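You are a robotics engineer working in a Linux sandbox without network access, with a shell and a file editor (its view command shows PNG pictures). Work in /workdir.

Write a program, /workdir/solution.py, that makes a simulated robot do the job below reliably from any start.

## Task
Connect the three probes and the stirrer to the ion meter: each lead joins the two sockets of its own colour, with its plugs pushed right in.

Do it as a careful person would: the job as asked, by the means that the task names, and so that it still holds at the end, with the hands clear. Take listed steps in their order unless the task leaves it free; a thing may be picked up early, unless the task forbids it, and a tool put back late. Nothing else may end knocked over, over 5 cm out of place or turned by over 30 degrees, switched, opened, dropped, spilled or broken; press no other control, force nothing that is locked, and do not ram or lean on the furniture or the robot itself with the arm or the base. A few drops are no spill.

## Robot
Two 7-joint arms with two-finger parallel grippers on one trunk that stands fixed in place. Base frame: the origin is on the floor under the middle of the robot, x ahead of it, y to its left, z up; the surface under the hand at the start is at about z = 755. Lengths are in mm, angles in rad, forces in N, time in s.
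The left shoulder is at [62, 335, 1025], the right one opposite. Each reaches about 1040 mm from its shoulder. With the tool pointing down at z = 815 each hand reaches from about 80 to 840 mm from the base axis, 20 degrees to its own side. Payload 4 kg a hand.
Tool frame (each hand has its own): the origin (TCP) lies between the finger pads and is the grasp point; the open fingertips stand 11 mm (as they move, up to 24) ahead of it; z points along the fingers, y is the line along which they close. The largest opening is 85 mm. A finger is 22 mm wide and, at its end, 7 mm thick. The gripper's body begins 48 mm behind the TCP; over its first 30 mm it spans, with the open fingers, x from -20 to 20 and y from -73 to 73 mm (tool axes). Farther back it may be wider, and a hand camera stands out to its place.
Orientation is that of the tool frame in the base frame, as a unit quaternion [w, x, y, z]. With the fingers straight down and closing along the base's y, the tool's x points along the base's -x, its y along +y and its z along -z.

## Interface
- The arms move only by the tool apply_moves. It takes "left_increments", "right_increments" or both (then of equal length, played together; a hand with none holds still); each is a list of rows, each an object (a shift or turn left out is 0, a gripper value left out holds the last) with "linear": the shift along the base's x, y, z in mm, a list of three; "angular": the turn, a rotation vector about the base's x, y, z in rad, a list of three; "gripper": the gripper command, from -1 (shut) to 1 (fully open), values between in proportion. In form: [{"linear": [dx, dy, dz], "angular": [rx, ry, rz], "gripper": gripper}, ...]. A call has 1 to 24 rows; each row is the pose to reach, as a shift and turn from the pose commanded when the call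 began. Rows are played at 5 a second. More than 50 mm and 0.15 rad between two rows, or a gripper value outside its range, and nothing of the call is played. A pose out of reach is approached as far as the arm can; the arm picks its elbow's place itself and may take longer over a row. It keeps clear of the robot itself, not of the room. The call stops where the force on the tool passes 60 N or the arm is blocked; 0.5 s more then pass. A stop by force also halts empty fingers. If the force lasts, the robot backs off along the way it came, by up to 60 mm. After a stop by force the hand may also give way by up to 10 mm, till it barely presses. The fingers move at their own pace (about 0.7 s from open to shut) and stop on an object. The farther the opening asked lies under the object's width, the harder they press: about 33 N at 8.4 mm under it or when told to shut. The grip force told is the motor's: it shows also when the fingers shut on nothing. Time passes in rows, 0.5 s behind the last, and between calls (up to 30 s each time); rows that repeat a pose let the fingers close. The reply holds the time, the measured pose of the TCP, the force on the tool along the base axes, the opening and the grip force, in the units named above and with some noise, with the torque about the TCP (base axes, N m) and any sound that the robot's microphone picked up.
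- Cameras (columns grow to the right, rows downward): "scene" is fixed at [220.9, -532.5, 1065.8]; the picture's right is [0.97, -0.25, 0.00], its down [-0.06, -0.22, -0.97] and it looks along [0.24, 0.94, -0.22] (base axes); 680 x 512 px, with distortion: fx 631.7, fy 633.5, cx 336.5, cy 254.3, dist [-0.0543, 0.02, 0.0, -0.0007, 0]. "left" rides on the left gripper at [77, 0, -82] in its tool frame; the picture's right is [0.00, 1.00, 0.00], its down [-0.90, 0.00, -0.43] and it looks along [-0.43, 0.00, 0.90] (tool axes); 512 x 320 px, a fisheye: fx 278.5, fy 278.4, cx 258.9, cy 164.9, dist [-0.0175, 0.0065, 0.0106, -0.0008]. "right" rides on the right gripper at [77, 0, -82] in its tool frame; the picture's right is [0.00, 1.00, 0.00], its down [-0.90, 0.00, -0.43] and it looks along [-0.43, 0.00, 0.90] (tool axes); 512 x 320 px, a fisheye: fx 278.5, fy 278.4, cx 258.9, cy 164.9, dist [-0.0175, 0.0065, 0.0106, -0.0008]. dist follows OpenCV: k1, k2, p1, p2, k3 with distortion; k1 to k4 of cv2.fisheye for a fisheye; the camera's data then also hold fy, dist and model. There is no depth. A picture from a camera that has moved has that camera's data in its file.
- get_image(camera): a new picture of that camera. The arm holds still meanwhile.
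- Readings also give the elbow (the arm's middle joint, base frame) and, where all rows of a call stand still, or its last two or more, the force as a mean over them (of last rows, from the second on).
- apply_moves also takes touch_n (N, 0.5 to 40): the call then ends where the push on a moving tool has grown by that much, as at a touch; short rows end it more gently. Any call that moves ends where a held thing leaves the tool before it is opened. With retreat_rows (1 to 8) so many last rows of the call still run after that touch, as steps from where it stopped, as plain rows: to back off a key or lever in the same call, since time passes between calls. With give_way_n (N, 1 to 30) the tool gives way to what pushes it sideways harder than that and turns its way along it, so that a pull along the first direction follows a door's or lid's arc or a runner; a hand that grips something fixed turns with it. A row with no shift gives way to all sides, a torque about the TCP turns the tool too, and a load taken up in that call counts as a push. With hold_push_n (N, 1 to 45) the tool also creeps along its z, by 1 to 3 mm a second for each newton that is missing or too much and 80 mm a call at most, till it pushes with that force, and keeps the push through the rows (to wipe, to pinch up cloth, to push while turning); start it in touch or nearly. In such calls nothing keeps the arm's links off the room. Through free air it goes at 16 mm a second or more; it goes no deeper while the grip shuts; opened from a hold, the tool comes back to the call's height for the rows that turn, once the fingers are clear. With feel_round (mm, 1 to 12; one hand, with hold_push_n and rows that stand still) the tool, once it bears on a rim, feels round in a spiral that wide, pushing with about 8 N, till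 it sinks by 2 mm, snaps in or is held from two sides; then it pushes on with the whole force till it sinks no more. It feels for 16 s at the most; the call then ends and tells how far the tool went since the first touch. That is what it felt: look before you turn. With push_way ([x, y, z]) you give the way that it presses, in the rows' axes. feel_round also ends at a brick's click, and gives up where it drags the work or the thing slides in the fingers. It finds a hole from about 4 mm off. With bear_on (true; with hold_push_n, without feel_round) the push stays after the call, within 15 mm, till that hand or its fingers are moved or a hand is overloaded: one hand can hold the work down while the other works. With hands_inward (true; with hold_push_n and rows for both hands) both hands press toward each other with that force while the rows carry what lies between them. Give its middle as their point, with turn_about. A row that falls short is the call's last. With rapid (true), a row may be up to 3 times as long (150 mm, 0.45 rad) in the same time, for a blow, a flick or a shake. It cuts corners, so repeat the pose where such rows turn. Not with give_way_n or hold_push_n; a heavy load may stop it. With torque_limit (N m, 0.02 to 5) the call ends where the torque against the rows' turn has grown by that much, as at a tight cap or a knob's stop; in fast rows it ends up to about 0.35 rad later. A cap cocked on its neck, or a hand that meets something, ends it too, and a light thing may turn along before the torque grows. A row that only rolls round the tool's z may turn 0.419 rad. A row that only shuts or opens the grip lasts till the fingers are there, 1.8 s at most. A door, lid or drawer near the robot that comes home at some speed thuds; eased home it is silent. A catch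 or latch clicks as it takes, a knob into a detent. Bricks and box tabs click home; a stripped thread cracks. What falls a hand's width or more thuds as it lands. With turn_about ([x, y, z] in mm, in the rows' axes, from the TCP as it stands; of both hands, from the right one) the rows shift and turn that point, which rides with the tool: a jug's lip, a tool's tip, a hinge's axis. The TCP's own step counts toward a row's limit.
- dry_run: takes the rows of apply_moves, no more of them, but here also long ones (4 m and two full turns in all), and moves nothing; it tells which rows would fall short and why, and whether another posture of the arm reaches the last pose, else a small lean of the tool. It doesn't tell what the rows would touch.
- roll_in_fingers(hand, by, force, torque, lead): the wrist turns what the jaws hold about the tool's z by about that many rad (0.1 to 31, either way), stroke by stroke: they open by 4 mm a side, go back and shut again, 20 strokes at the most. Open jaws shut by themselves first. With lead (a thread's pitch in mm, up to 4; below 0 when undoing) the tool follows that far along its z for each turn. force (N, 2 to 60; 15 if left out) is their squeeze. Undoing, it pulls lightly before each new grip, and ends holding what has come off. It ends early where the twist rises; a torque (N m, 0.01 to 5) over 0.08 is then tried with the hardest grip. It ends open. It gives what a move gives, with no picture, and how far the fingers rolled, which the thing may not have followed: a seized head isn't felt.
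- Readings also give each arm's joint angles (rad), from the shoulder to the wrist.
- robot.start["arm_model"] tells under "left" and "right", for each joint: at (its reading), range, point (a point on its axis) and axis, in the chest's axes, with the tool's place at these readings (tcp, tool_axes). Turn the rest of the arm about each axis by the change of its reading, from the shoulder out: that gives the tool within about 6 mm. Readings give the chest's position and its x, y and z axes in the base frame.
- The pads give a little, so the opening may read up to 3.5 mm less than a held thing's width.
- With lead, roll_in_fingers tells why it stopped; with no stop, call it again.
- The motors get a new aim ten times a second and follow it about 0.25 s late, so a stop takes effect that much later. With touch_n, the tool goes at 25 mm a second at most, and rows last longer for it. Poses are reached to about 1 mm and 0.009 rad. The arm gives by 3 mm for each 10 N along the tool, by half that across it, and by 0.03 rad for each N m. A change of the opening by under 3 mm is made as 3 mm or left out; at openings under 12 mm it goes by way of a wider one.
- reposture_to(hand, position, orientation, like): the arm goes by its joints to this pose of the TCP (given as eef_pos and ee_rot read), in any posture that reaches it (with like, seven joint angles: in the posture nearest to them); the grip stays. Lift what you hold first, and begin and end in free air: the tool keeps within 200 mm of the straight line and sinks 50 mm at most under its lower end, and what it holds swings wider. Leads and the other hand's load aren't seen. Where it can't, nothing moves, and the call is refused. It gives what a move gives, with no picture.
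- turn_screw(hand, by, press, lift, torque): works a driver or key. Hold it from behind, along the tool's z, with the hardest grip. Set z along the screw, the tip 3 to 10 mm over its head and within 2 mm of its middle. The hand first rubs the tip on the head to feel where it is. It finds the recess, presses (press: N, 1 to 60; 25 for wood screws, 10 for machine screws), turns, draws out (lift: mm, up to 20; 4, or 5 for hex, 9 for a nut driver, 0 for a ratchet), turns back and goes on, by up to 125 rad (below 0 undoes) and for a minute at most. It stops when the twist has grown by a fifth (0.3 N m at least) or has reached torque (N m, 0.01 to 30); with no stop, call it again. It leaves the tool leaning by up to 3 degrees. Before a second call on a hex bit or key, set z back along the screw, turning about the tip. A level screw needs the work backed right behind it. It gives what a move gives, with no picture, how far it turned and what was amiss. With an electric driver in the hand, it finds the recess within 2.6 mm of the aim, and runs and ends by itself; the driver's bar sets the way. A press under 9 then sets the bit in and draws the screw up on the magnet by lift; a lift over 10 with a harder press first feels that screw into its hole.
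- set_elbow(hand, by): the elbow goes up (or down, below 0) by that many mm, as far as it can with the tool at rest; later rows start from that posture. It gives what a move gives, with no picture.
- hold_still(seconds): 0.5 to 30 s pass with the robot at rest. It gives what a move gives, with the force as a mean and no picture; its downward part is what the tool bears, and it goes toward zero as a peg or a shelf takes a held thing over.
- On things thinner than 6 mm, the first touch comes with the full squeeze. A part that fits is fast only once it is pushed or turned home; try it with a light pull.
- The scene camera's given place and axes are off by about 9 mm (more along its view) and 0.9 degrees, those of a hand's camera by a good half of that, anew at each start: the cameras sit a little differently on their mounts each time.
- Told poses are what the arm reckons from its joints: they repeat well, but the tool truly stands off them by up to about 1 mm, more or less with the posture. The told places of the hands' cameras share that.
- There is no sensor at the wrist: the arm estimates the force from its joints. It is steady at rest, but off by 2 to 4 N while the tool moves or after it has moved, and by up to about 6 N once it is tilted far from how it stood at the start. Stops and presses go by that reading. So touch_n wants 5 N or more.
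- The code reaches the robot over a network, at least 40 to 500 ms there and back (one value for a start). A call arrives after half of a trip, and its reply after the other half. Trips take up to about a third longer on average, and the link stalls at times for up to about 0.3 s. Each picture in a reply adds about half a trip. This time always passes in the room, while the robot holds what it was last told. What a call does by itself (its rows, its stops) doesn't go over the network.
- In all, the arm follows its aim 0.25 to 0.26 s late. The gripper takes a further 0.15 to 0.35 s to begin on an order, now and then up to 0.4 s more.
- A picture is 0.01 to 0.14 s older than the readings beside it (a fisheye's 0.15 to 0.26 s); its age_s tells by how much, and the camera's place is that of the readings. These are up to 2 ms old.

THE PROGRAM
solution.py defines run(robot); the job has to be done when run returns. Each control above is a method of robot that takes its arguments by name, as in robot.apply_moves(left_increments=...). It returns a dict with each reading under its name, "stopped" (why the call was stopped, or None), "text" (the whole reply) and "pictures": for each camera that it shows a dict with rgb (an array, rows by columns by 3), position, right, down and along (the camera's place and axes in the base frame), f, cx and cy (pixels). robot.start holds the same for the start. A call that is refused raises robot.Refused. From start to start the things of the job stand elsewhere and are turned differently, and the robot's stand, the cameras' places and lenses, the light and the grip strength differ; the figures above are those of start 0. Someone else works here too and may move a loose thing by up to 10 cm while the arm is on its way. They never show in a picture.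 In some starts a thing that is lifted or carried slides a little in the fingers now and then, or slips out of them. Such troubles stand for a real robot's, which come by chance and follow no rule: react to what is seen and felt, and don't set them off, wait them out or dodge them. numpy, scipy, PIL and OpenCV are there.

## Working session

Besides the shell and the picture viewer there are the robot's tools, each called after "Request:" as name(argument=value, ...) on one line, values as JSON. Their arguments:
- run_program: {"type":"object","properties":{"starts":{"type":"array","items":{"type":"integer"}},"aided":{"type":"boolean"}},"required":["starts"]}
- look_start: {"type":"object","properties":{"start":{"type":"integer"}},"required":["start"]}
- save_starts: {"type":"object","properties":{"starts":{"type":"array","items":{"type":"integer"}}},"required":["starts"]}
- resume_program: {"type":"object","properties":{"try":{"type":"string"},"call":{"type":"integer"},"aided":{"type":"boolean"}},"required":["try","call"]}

Start 0 reads:
time: 0.0
left_eef_pos: [448.7, 438.1, 1112.1]
left_ee_rot: [0.001, 0.0, 1.0, 0.0]
left_contact_force: [0.0, 0.0, 0.0]
left_wrist_torque: [0.0, 0.0, 0.0]
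left_opening: 85.2
left_gripper_force: 0.1
left_joint angles: [0.297, 0.244, 0.761, 1.424, -0.168, 1.539, -2.686]
left_elbow: [163.1, 305.9, 1432.1]
right_eef_pos: [375.9, 16.2, 1107.7]
right_ee_rot: [0.0, 0.0, 1.0, 0.0]
right_contact_force: [0.0, 0.0, 0.0]
right_wrist_torque: [0.0, 0.0, 0.0]
right_opening: 85.2
right_gripper_force: 0.1
right_joint angles: [0.866, 0.374, 0.059, 1.194, -0.021, 1.574, 2.33]
right_elbow: [164.1, -216.0, 1416.0]
chest position: [0.2, 0.1, 1025.0]
chest axes: [[1.0, 0.0, 0.0], [0.0, 1.0, 0.0], [0.0, 0.0, 1.0]]
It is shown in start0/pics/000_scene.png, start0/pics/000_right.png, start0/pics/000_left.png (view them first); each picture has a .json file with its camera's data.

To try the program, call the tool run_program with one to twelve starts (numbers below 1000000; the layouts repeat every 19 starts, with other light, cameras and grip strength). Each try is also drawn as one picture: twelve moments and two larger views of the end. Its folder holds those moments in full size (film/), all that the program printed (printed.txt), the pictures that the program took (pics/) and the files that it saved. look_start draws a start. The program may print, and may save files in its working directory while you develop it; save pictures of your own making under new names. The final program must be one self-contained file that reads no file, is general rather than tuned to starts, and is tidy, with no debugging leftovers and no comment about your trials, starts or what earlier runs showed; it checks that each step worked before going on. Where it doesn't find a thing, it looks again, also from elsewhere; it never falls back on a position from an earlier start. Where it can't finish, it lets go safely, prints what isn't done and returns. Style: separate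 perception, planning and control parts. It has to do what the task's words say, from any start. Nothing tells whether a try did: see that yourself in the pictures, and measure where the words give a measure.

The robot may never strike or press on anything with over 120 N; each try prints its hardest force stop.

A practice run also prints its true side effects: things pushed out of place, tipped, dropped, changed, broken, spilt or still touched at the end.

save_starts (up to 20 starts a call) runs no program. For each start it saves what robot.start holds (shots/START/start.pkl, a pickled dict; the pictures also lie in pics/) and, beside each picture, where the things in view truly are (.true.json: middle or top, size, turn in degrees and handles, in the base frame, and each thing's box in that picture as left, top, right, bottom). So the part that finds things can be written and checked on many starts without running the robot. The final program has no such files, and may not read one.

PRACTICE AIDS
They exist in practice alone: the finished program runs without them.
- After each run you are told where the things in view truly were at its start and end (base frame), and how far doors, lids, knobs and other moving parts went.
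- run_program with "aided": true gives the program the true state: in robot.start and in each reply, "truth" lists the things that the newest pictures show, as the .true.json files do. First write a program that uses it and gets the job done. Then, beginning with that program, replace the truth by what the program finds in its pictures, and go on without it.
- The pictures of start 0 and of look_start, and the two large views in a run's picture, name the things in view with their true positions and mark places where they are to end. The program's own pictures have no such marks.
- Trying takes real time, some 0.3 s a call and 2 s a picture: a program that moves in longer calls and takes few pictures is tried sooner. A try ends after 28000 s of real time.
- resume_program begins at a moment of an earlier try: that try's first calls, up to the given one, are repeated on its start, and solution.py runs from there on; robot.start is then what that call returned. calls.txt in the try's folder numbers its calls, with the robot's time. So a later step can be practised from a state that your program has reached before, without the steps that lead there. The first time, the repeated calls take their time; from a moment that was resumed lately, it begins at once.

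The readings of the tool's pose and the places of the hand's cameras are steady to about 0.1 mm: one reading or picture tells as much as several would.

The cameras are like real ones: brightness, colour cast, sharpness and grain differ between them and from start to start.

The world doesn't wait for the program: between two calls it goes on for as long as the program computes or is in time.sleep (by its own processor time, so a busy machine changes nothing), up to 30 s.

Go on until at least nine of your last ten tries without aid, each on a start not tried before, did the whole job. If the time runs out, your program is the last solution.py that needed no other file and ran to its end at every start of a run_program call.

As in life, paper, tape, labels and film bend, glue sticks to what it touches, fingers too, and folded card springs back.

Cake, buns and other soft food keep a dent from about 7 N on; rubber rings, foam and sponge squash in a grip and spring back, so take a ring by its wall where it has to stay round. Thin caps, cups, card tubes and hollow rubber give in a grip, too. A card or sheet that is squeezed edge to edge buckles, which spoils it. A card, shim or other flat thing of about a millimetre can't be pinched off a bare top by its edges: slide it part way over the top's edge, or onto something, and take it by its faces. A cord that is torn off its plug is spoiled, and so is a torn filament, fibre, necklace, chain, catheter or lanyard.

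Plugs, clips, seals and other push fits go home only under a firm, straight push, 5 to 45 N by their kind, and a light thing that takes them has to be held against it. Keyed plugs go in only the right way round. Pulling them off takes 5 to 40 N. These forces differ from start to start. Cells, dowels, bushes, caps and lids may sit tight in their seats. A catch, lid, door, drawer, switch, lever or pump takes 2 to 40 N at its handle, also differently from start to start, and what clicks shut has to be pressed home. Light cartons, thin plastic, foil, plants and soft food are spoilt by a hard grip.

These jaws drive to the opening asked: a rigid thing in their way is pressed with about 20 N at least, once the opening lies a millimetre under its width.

```bash
cd /workdir; ls -laR . | head -50; nproc; free -g; python3 -c "import cv2, numpy, scipy; print(cv2.__version__, numpy.__version__, scipy.__version__)"; python3 --version; pip list 2>/dev/null
```

```text
.:
total 16
drwxr-xr-x  4 agent agent 4096 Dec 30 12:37 .
drwxr-xr-x 22 root  root  4096 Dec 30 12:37 ..
drwxr-xr-x  2 agent agent 4096 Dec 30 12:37 pics
drwxr-xr-x  3 agent agent 4096 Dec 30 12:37 start0

./pics:
total 8
drwxr-xr-x 2 agent agent 4096 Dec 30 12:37 .
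drwxr-xr-x 4 agent agent 4096 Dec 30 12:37 ..

./start0:
total 12
drwxr-xr-x 3 agent agent 4096 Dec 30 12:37 .
drwxr-xr-x 4 agent agent 4096 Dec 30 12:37 ..
drwxr-xr-x 2 agent agent 4096 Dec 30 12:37 pics

./start0/pics:
total 948
drwxr-xr-x 2 agent agent   4096 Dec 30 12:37 .
drwxr-xr-x 3 agent agent   4096 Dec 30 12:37 ..
-rw-r--r-- 1 agent agent    268 Jan  1  1970 000_left.json
-rw-r--r-- 1 agent agent 238312 Jan  1  1970 000_left.png
-rw-r--r-- 1 agent agent    269 Jan  1  1970 000_right.json
-rw-r--r-- 1 agent agent 225388 Jan  1  1970 000_right.png
-rw-r--r-- 1 agent agent    271 Jan  1  1970 000_scene.json
-rw-r--r-- 1 agent agent 476564 Jan  1  1970 000_scene.png
2
               total        used        free      shared  buff/cache   available
Mem:               3           0           3           0           0           3
Swap:              0           0           0
4.12.0 2.3.5 1.16.1
Python 3.13.15
```

View /workdir/start0/pics/000_scene.png

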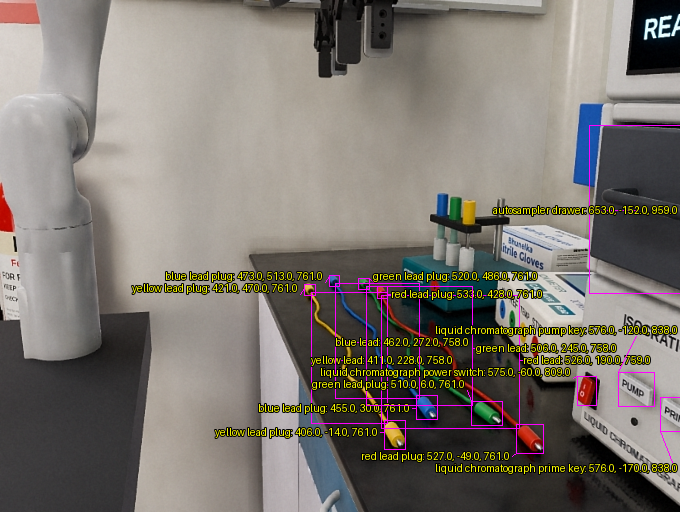

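View /workdir/start0/pics/000_right.png

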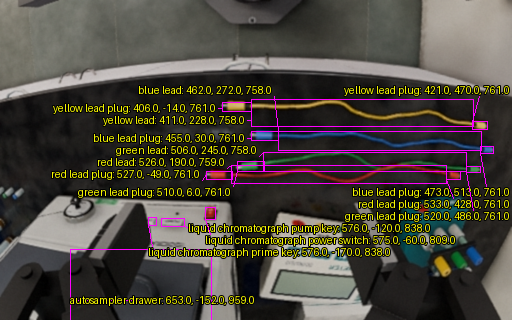

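View /workdir/start0/pics/000_left.png

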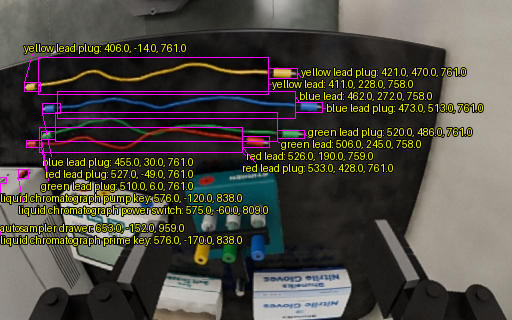

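Request:
save_starts(starts=[0,1,2,3,4,5,6,7,8,9,10,11,12,13,14,15,16,17,18])

```text
shots/0: start.pkl, pics/000_scene.true.json, pics/000_right.true.json, pics/000_left.true.json
shots/1: start.pkl, pics/000_scene.true.json, pics/000_right.true.json, pics/000_left.true.json
shots/2: start.pkl, pics/000_scene.true.json, pics/000_right.true.json, pics/000_left.true.json
shots/3: start.pkl, pics/000_scene.true.json, pics/000_right.true.json, pics/000_left.true.json
shots/4: start.pkl, pics/000_scene.true.json, pics/000_right.true.json, pics/000_left.true.json
shots/5: start.pkl, pics/000_scene.true.json, pics/000_right.true.json, pics/000_left.true.json
shots/6: start.pkl, pics/000_scene.true.json, pics/000_right.true.json, pics/000_left.true.json
shots/7: start.pkl, pics/000_scene.true.json, pics/000_right.true.json, pics/000_left.true.json
shots/8: start.pkl, pics/000_scene.true.json, pics/000_right.true.json, pics/000_left.true.json
shots/9: start.pkl, pics/000_scene.true.json, pics/000_right.true.json, pics/000_left.true.json
shots/10: start.pkl, pics/000_scene.true.json, pics/000_right.true.json, pics/000_left.true.json
shots/11: start.pkl, pics/000_scene.true.json, pics/000_right.true.json, pics/000_left.true.json
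shots/12: start.pkl, pics/000_scene.true.json, pics/000_right.true.json, pics/000_left.true.json
shots/13: start.pkl, pics/000_scene.true.json, pics/000_right.true.json, pics/000_left.true.json
shots/14: start.pkl, pics/000_scene.true.json, pics/000_right.true.json, pics/000_left.true.json
shots/15: start.pkl, pics/000_scene.true.json, pics/000_right.true.json, pics/000_left.true.json
shots/16: start.pkl, pics/000_scene.true.json, pics/000_right.true.json, pics/000_left.true.json
shots/17: start.pkl, pics/000_scene.true.json, pics/000_right.true.json, pics/000_left.true.json
shots/18: start.pkl, pics/000_scene.true.json, pics/000_right.true.json, pics/000_left.true.json
```

```bash
cd /workdir; cat start0/pics/*.json; ls -R shots | head -40
```

```text
{"position": [371.5, 439.3, 1192.8], "right": [-0.0011, 1.0, 0.001], "down": [0.9027, 0.0005, 0.4303], "along": [0.4303, 0.0014, -0.9027], "f": 278.5, "cx": 258.9, "cy": 164.9, "fy": 278.4, "dist": [-0.0175, 0.0065, 0.0106, -0.0008], "model": "fisheye", "age_s": 0.17}{"position": [299.1, 16.3, 1189.2], "right": [-0.0007, 1.0, 0.0002], "down": [0.9033, 0.0006, 0.4291], "along": [0.4291, 0.0005, -0.9033], "f": 278.5, "cx": 258.9, "cy": 164.9, "fy": 278.4, "dist": [-0.0175, 0.0065, 0.0106, -0.0008], "model": "fisheye", "age_s": 0.217}{"position": [220.9, -532.5, 1065.8], "right": [0.9688, -0.2478, 0.0], "down": [-0.0551, -0.2155, -0.9749], "along": [0.2416, 0.9445, -0.2225], "f": 631.7, "cx": 336.5, "cy": 254.3, "fy": 633.5, "dist": [-0.0543, 0.02, 0.0, -0.0007, 0], "model": "radial", "age_s": 0.134}shots:
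0
1
10
11
12
13
14
15
16
17
18
2
3
4
5
6
7
8
9

shots/0:
pics
start.pkl

shots/0/pics:
000_left.json
000_left.png
000_left.true.json
000_right.json
000_right.png
000_right.true.json
000_scene.json
000_scene.png
000_scene.true.json

shots/1:
pics
start.pkl
```

```bash
cd /workdir; cat shots/0/pics/000_left.true.json; echo; cat shots/0/pics/000_scene.true.json; echo; python3 -c "
import pickle
s=pickle.load(open('shots/0/start.pkl','rb'))
for k,v in s.items():
    if k!='pictures': print(k, v)
for k,v in s['pictures'].items(): print(k, {a:(b if a!='rgb' else b.shape) for a,b in v.items()})
"
mkdir -p v
python3 -c "
import cv2, numpy as np
for c in ['scene','left','right']:
    im=cv2.imread(f'shots/0/pics/000_{c}.png')
    cv2.imwrite(f'v/s0_{c}.png', cv2.resize(im,None,fx=2.5,fy=2.5,interpolation=cv2.INTER_CUBIC))
"
```

```text
{"time_s": 0.0, "things": [{"name": "yellow lead", "centre": [411.0, 228.0, 758.0], "corners": [[406.0, 7.0, 761.0], [406.0, 7.0, 761.0], [420.0, 449.0, 761.0], [420.0, 449.0, 761.0]], "top_z": 761.0, "box": [38, 57, 268, 94]}, {"name": "yellow lead plug", "centre": [406.0, -14.0, 761.0], "size": [12.0, 12.0, 46.0], "yaw": -1.0, "tilt": 90, "foot_top_z": [755.0, 767.0], "box": [24, 82, 40, 91]}, {"name": "yellow lead plug", "centre": [421.0, 470.0, 761.0], "size": [12.0, 12.0, 46.0], "yaw": -2.0, "tilt": 90, "foot_top_z": [755.0, 767.0], "box": [268, 68, 297, 78]}, {"name": "blue lead", "centre": [462.0, 272.0, 758.0], "corners": [[456.0, 51.0, 761.0], [456.0, 51.0, 761.0], [472.0, 493.0, 761.0], [472.0, 493.0, 761.0]], "top_z": 761.0, "box": [57, 91, 295, 118]}, {"name": "blue lead plug", "centre": [455.0, 30.0, 761.0], "size": [12.0, 12.0, 46.0], "yaw": -2.0, "tilt": 90, "foot_top_z": [755.0, 767.0], "box": [42, 103, 60, 113]}, {"name": "blue lead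 plug", "centre": [473.0, 513.0, 761.0], "size": [12.0, 12.0, 46.0], "yaw": -2.0, "tilt": 90, "foot_top_z": [755.0, 767.0], "box": [295, 102, 322, 112]}, {"name": "red lead", "centre": [526.0, 190.0, 759.0], "corners": [[529.0, 408.0, 761.0], [528.0, -29.0, 761.0], [528.0, -29.0, 761.0], [529.0, 408.0, 761.0]], "top_z": 761.0, "box": [39, 127, 242, 152]}, {"name": "red lead plug", "centre": [527.0, -49.0, 761.0], "size": [12.0, 12.0, 46.0], "yaw": 2.0, "tilt": 90, "foot_top_z": [755.0, 767.0], "box": [26, 140, 41, 147]}, {"name": "red lead plug", "centre": [533.0, 428.0, 761.0], "size": [12.0, 12.0, 46.0], "yaw": -9.0, "tilt": 90, "foot_top_z": [755.0, 767.0], "box": [242, 136, 269, 147]}, {"name": "green lead", "centre": [506.0, 245.0, 758.0], "corners": [[507.0, 27.0, 761.0], [507.0, 27.0, 761.0], [519.0, 465.0, 761.0], [519.0, 465.0, 761.0]], "top_z": 761.0, "box": [55, 112, 277, 141]}, {"name": "green lead plug", "centre": [510.0, 6.0, 761.0], "size": [12.0, 12.0, 46.0], "yaw": 10.0, "tilt": 90, "foot_top_z": [755.0, 767.0], "box": [41, 131, 55, 139]}, {"name": "green lead plug", "centre": [520.0, 486.0, 761.0], "size": [12.0, 12.0, 46.0], "yaw": -2.0, "tilt": 90, "foot_top_z": [755.0, 767.0], "box": [277, 130, 304, 138]}, {"name": "autosampler drawer", "centre": [653.0, -152.0, 959.0], "handles": [[538.0, -150.0, 995.0]], "moves": "slides", "axis": [-1.0, 0.0, 0.0], "now": 0.0, "shut_open": [0.0, 150.0], "box": [-59, 196, -7, 259]}, {"name": "liquid chromatograph pump key", "centre": [576.0, -120.0, 838.0], "handles": [[573.0, -120.0, 838.0]], "moves": "slides", "axis": [1.0, 0.0, 0.0], "now": -0.0, "shut_open": [0.0, 3.0], "box": [-8, 177, 6, 183]}, {"name": "liquid chromatograph power switch", "centre": [575.0, -60.0, 809.0], "handles": [[571.0, -60.0, 809.0]], "moves":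 "turns", "axis": [0.0, 1.0, 0.0], "pivot": [577.0, -60.0, 808.0], "now": 24.0, "shut_open": [0.0, 24.0], "box": [18, 169, 28, 178]}, {"name": "liquid chromatograph prime key", "centre": [576.0, -170.0, 838.0], "handles": [[573.0, -170.0, 838.0]], "moves": "slides", "axis": [1.0, 0.0, 0.0], "now": -0.0, "shut_open": [0.0, 3.0], "box": [-19, 177, -7, 182]}]}
{"time_s": 0.0, "things": [{"name": "yellow lead", "centre": [411.0, 228.0, 758.0], "corners": [[406.0, 7.0, 761.0], [406.0, 7.0, 761.0], [420.0, 449.0, 761.0], [420.0, 449.0, 761.0]], "top_z": 761.0, "box": [311, 292, 387, 423]}, {"name": "yellow lead plug", "centre": [406.0, -14.0, 761.0], "size": [12.0, 12.0, 46.0], "yaw": -1.0, "tilt": 90, "foot_top_z": [755.0, 767.0], "box": [384, 420, 405, 449]}, {"name": "yellow lead plug", "centre": [421.0, 470.0, 761.0], "size": [12.0, 12.0, 46.0], "yaw": -2.0, "tilt": 90, "foot_top_z": [755.0, 767.0], "box": [304, 284, 315, 295]}, {"name": "blue lead", "centre": [462.0, 272.0, 758.0], "corners": [[456.0, 51.0, 761.0], [456.0, 51.0, 761.0], [472.0, 493.0, 761.0], [472.0, 493.0, 761.0]], "top_z": 761.0, "box": [335, 283, 419, 398]}, {"name": "blue lead plug", "centre": [455.0, 30.0, 761.0], "size": [12.0, 12.0, 46.0], "yaw": -2.0, "tilt": 90, "foot_top_z": [755.0, 767.0], "box": [416, 395, 437, 419]}, {"name": "blue lead plug", "centre": [473.0, 513.0, 761.0], "size": [12.0, 12.0, 46.0], "yaw": -2.0, "tilt": 90, "foot_top_z": [755.0, 767.0], "box": [329, 275, 339, 286]}, {"name": "red lead", "centre": [526.0, 190.0, 759.0], "corners": [[529.0, 408.0, 761.0], [528.0, -29.0, 761.0], [528.0, -29.0, 761.0], [529.0, 408.0, 761.0]], "top_z": 761.0, "box": [381, 295, 519, 428]}, {"name": "red lead plug", "centre": [527.0, -49.0, 761.0], "size": [12.0, 12.0, 46.0], "yaw": 2.0, "tilt":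 90, "foot_top_z": [755.0, 767.0], "box": [516, 424, 543, 453]}, {"name": "red lead plug", "centre": [533.0, 428.0, 761.0], "size": [12.0, 12.0, 46.0], "yaw": -9.0, "tilt": 90, "foot_top_z": [755.0, 767.0], "box": [377, 286, 387, 298]}, {"name": "green lead", "centre": [506.0, 245.0, 758.0], "corners": [[507.0, 27.0, 761.0], [507.0, 27.0, 761.0], [519.0, 465.0, 761.0], [519.0, 465.0, 761.0]], "top_z": 761.0, "box": [366, 286, 472, 405]}, {"name": "green lead plug", "centre": [510.0, 6.0, 761.0], "size": [12.0, 12.0, 46.0], "yaw": 10.0, "tilt": 90, "foot_top_z": [755.0, 767.0], "box": [471, 401, 502, 425]}, {"name": "green lead plug", "centre": [520.0, 486.0, 761.0], "size": [12.0, 12.0, 46.0], "yaw": -2.0, "tilt": 90, "foot_top_z": [755.0, 767.0], "box": [358, 278, 369, 289]}, {"name": "autosampler drawer", "centre": [653.0, -152.0, 959.0], "handles": [[538.0, -150.0, 995.0]], "moves": "slides", "axis": [-1.0, 0.0, 0.0], "now": 0.0, "shut_open": [0.0, 150.0], "box": [589, 125, 685, 293]}, {"name": "liquid chromatograph pump key", "centre": [576.0, -120.0, 838.0], "handles": [[573.0, -120.0, 838.0]], "moves": "slides", "axis": [1.0, 0.0, 0.0], "now": -0.0, "shut_open": [0.0, 3.0], "box": [618, 372, 654, 406]}, {"name": "liquid chromatograph power switch", "centre": [575.0, -60.0, 809.0], "handles": [[571.0, -60.0, 809.0]], "moves": "turns", "axis": [0.0, 1.0, 0.0], "pivot": [577.0, -60.0, 808.0], "now": 24.0, "shut_open": [0.0, 24.0], "box": [577, 376, 596, 405]}, {"name": "liquid chromatograph prime key", "centre": [576.0, -170.0, 838.0], "handles": [[573.0, -170.0, 838.0]], "moves": "slides", "axis": [1.0, 0.0, 0.0], "now": -0.0, "shut_open": [0.0, 3.0], "box": [660, 397, 684, 431]}]}
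stopped None
text time: 0.0
left_eef_pos: [448.7, 438.1, 1112.1]
left_ee_rot: [0.001, 0.0, 1.0, 0.0]
left_contact_force: [0.0, 0.0, 0.0]
left_wrist_torque: [0.0, 0.0, 0.0]
left_opening: 85.2
left_gripper_force: 0.1
left_joint angles: [0.297, 0.244, 0.761, 1.424, -0.168, 1.539, -2.686]
left_elbow: [163.1, 305.9, 1432.1]
right_eef_pos: [375.9, 16.2, 1107.7]
right_ee_rot: [0.0, 0.0, 1.0, 0.0]
right_contact_force: [0.0, 0.0, 0.0]
right_wrist_torque: [0.0, 0.0, 0.0]
right_opening: 85.2
right_gripper_force: 0.1
right_joint angles: [0.866, 0.374, 0.059, 1.194, -0.021, 1.574, 2.33]
right_elbow: [164.1, -216.0, 1416.0]
chest position: [0.2, 0.1, 1025.0]
chest axes: [[1.0, 0.0, 0.0], [0.0, 1.0, 0.0], [0.0, 0.0, 1.0]]
time 0.0
left_eef_pos [448.7, 438.1, 1112.1]
left_ee_rot [0.001, 0.0, 1.0, 0.0]
left_contact_force [0.0, 0.0, 0.0]
left_wrist_torque [0.0, 0.0, 0.0]
left_opening 85.2
left_gripper_force 0.1
left_joint angles [0.297, 0.244, 0.761, 1.424, -0.168, 1.539, -2.686]
left_elbow [163.1, 305.9, 1432.1]
right_eef_pos [375.9, 16.2, 1107.7]
right_ee_rot [0.0, 0.0, 1.0, 0.0]
right_contact_force [0.0, 0.0, 0.0]
right_wrist_torque [0.0, 0.0, 0.0]
right_opening 85.2
right_gripper_force 0.1
right_joint angles [0.866, 0.374, 0.059, 1.194, -0.021, 1.574, 2.33]
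right_elbow [164.1, -216.0, 1416.0]
chest position [0.2, 0.1, 1025.0]
chest axes [[1.0, 0.0, 0.0], [0.0, 1.0, 0.0], [0.0, 0.0, 1.0]]
arm_model {'left': {'at': [0.29671, 0.24347, 0.76149, 1.42332, -0.16703, 1.53973, -2.68659], 'range': [[-3.05433, 3.05433], [-2.19911, 2.19911], [-3.05433, 3.05433], [0.03491, 2.53073], [-3.05433, 3.05433], [-2.04204, 2.04204], [-3.05433, 3.05433]], 'point': [[60.0, 330.0, -128.4], [61.6, 335.1, 0.0], [111.9, 326.4, 204.2], [163.2, 305.9, 407.3], [353.1, 391.8, 400.0], [448.3, 438.2, 396.8], [448.5, 438.1, 229.3]], 'axis': [[0.0, 0.0, -1.0], [0.2923, 0.9563, 0.0], [0.2306, -0.0705, 0.9705], [-0.4288, 0.8879, 0.1664], [0.8979, 0.4392, -0.0301], [-0.4394, 0.8983, 0.0001], [0.0009, 0.0006, -1.0]], 'slides': [False, False, False, False, False, False, False], 'tcp': [448.6, 438.2, 87.3], 'tool_axes': [[-1.0, 0.0001, -0.0009], [0.0001, 1.0, 0.0006], [0.0009, 0.0006, -1.0]]}, 'right': {'at': [0.86551, 0.37437, 0.05952, 1.19381, -0.02147, 1.57429, 2.33089], 'range': [[-3.05433, 3.05433], [-2.19911, 2.19911], [-3.05433, 3.05433], [0.03491, 2.53073], [-3.05433, 3.05433], [-2.04204, 2.04204], [-3.05433, 3.05433]], 'point': [[60.0, -330.0, -128.4], [64.1, -333.5, 0.0], [118.8, -279.0, 195.8], [164.1, -216.1, 391.5], [303.1, -60.7, 392.0], [376.0, 16.2, 392.4], [375.9, 16.3, 224.9]], 'axis': [[0.0, 0.0, 1.0], [-0.7615, 0.6482, 0.0], [-0.237, -0.2784, -0.9307], [-0.7242, 0.6892, -0.0217], [-0.6893, -0.7245, -0.0033], [-0.7245, 0.6893, -0.0002], [0.0, 0.0003, 1.0]], 'slides': [False, False, False, False, False, False, False], 'tcp': [375.9, 16.2, 82.9], 'tool_axes': [[-1.0, 0.0005, 0.0], [0.0005, 1.0, -0.0003], [0.0, -0.0003, -1.0]]}}
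scene {'position': array([ 220.9, -532.5, 1065.8]), 'right': array([ 0.9688, -0.2478,  0.    ]), 'down': array([-0.0551, -0.2155, -0.9749]), 'along': array([ 0.2416,  0.9445, -0.2225]), 'f': 631.7, 'cx': 336.5, 'cy': 254.3, 'fy': 633.5, 'dist': array([-0.0543,  0.02  ,  0.    , -0.0007,  0.    ]), 'model': 'radial', 'age_s': 0.134, 'rgb': (512, 680, 3)}
right {'position': array([ 299.1,   16.3, 1189.2]), 'right': array([-7.e-04,  1.e+00,  2.e-04]), 'down': array([9.033e-01, 6.000e-04, 4.291e-01]), 'along': array([ 4.291e-01,  5.000e-04, -9.033e-01]), 'f': 278.5, 'cx': 258.9, 'cy': 164.9, 'fy': 278.4, 'dist': array([-0.0175,  0.0065,  0.0106, -0.0008]), 'model': 'fisheye', 'age_s': 0.217, 'rgb': (320, 512, 3)}
left {'position': array([ 371.5,  439.3, 1192.8]), 'right': array([-0.0011,  1.    ,  0.001 ]), 'down': array([9.027e-01, 5.000e-04, 4.303e-01]), 'along': array([ 0.4303,  0.0014, -0.9027]), 'f': 278.5, 'cx': 258.9, 'cy': 164.9, 'fy': 278.4, 'dist': array([-0.0175,  0.0065,  0.0106, -0.0008]), 'model': 'fisheye', 'age_s': 0.17, 'rgb': (320, 512, 3)}
```

View /workdir/v/s0_scene.png

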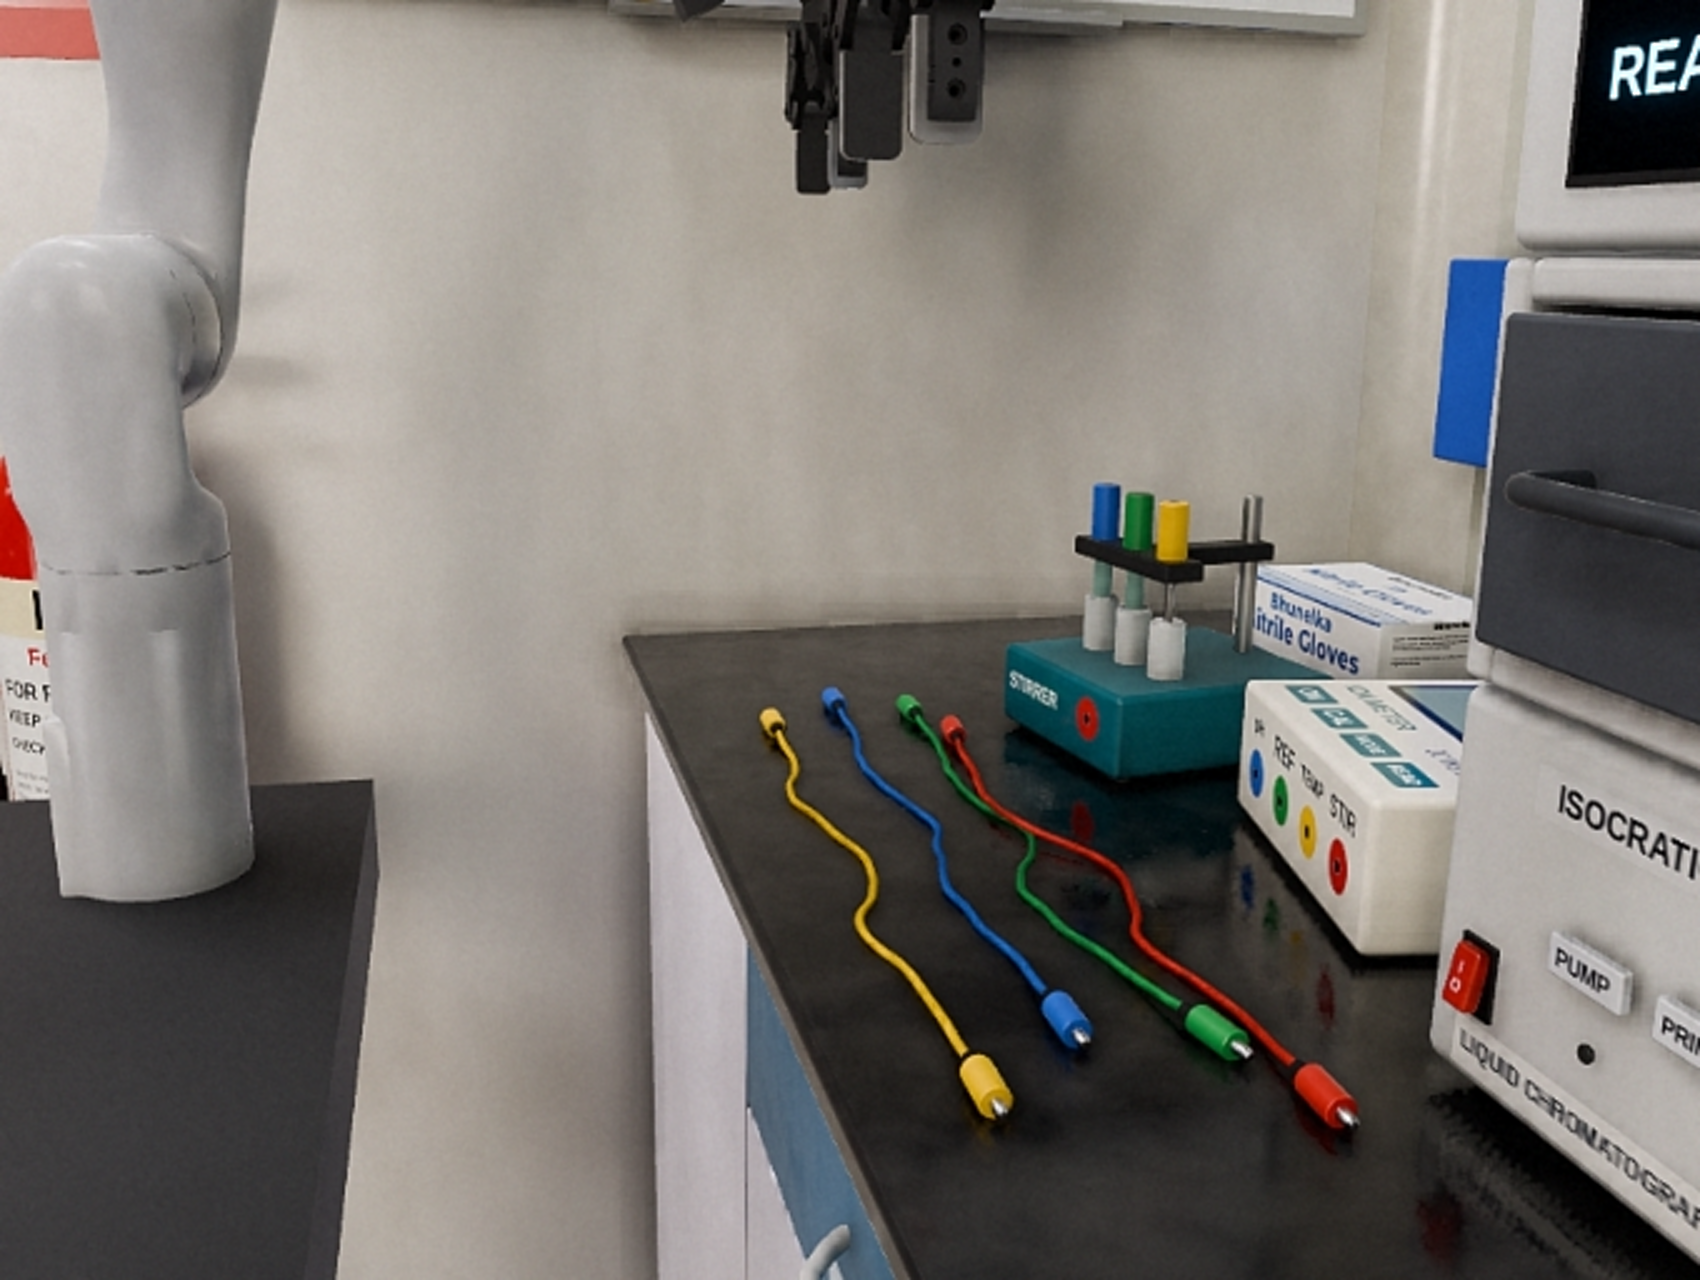

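View /workdir/v/s0_left.png

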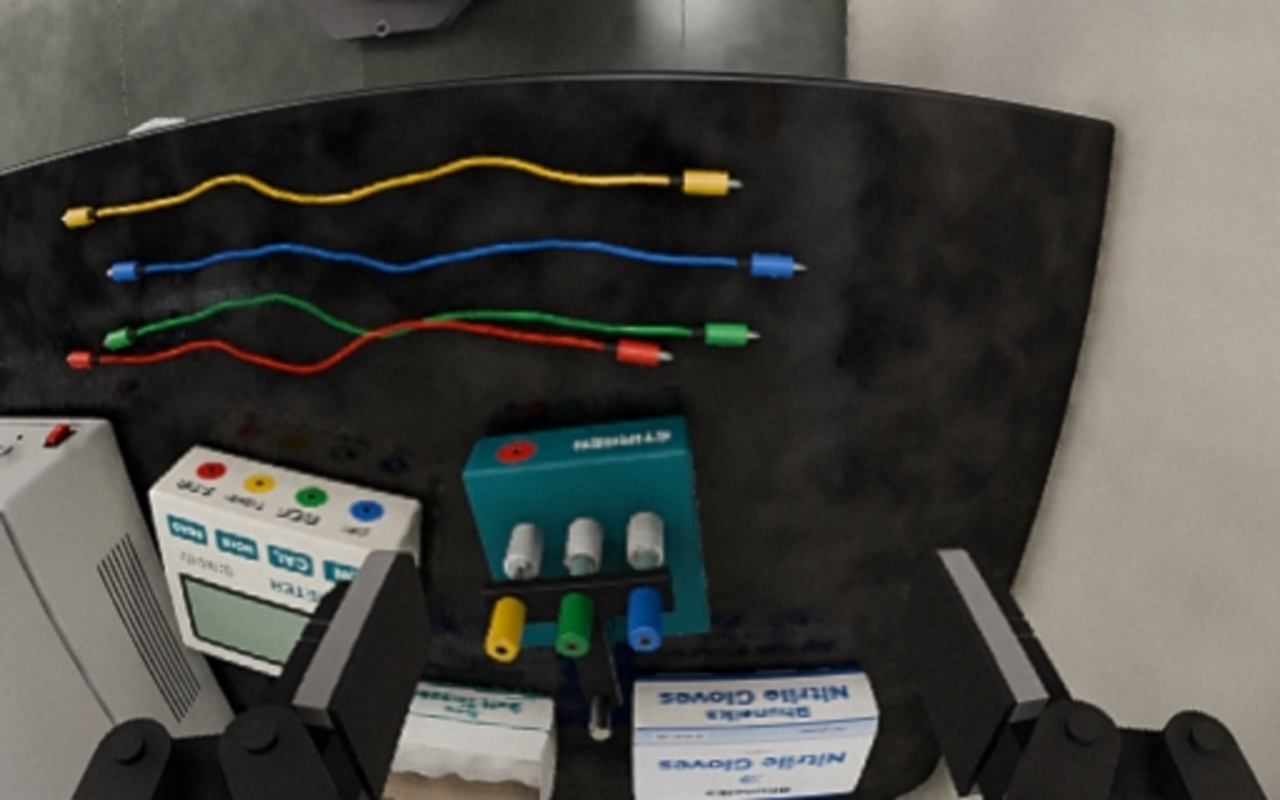

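View /workdir/v/s0_right.png

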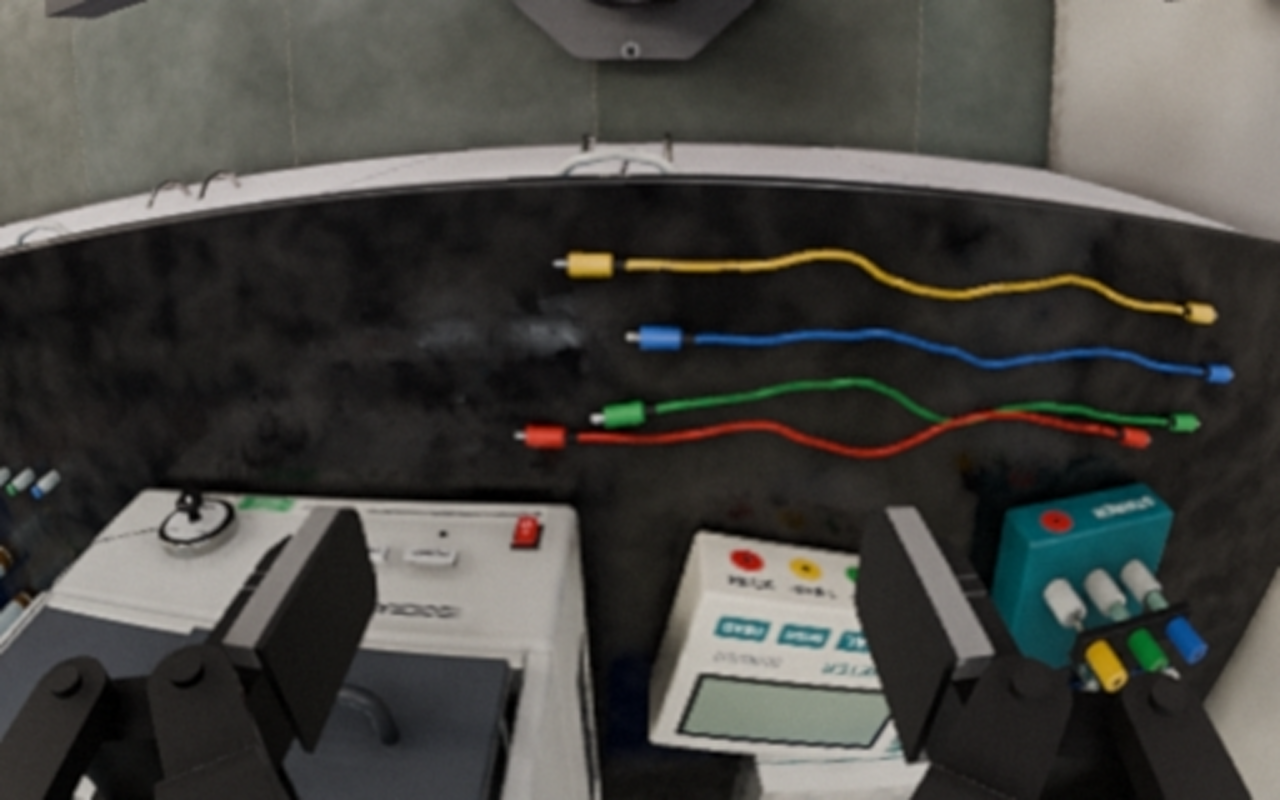

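```bash
cd /workdir; python3 -c "
import cv2, numpy as np
for c,n,cols in [('scene',6,3),('left',12,3),('right',12,3)]:
    ims=[cv2.imread(f'shots/{s}/pics/000_{c}.png') for s in range(19)]
    for s,im in enumerate(ims): cv2.putText(im,str(s),(5,25),0,0.9,(0,0,255),2)
    for k in range(0,19,n):
        sub=ims[k:k+n]
        while len(sub)%cols: sub.append(np.zeros_like(ims[0]))
        cv2.imwrite(f'v/m_{c}_{k}.png', np.vstack([np.hstack(sub[i:i+cols]) for i in range(0,len(sub),cols)]))
"; ls v
```

```text
m_left_0.png
m_left_12.png
m_right_0.png
m_right_12.png
m_scene_0.png
m_scene_12.png
m_scene_18.png
m_scene_6.png
s0_left.png
s0_right.png
s0_scene.png
```

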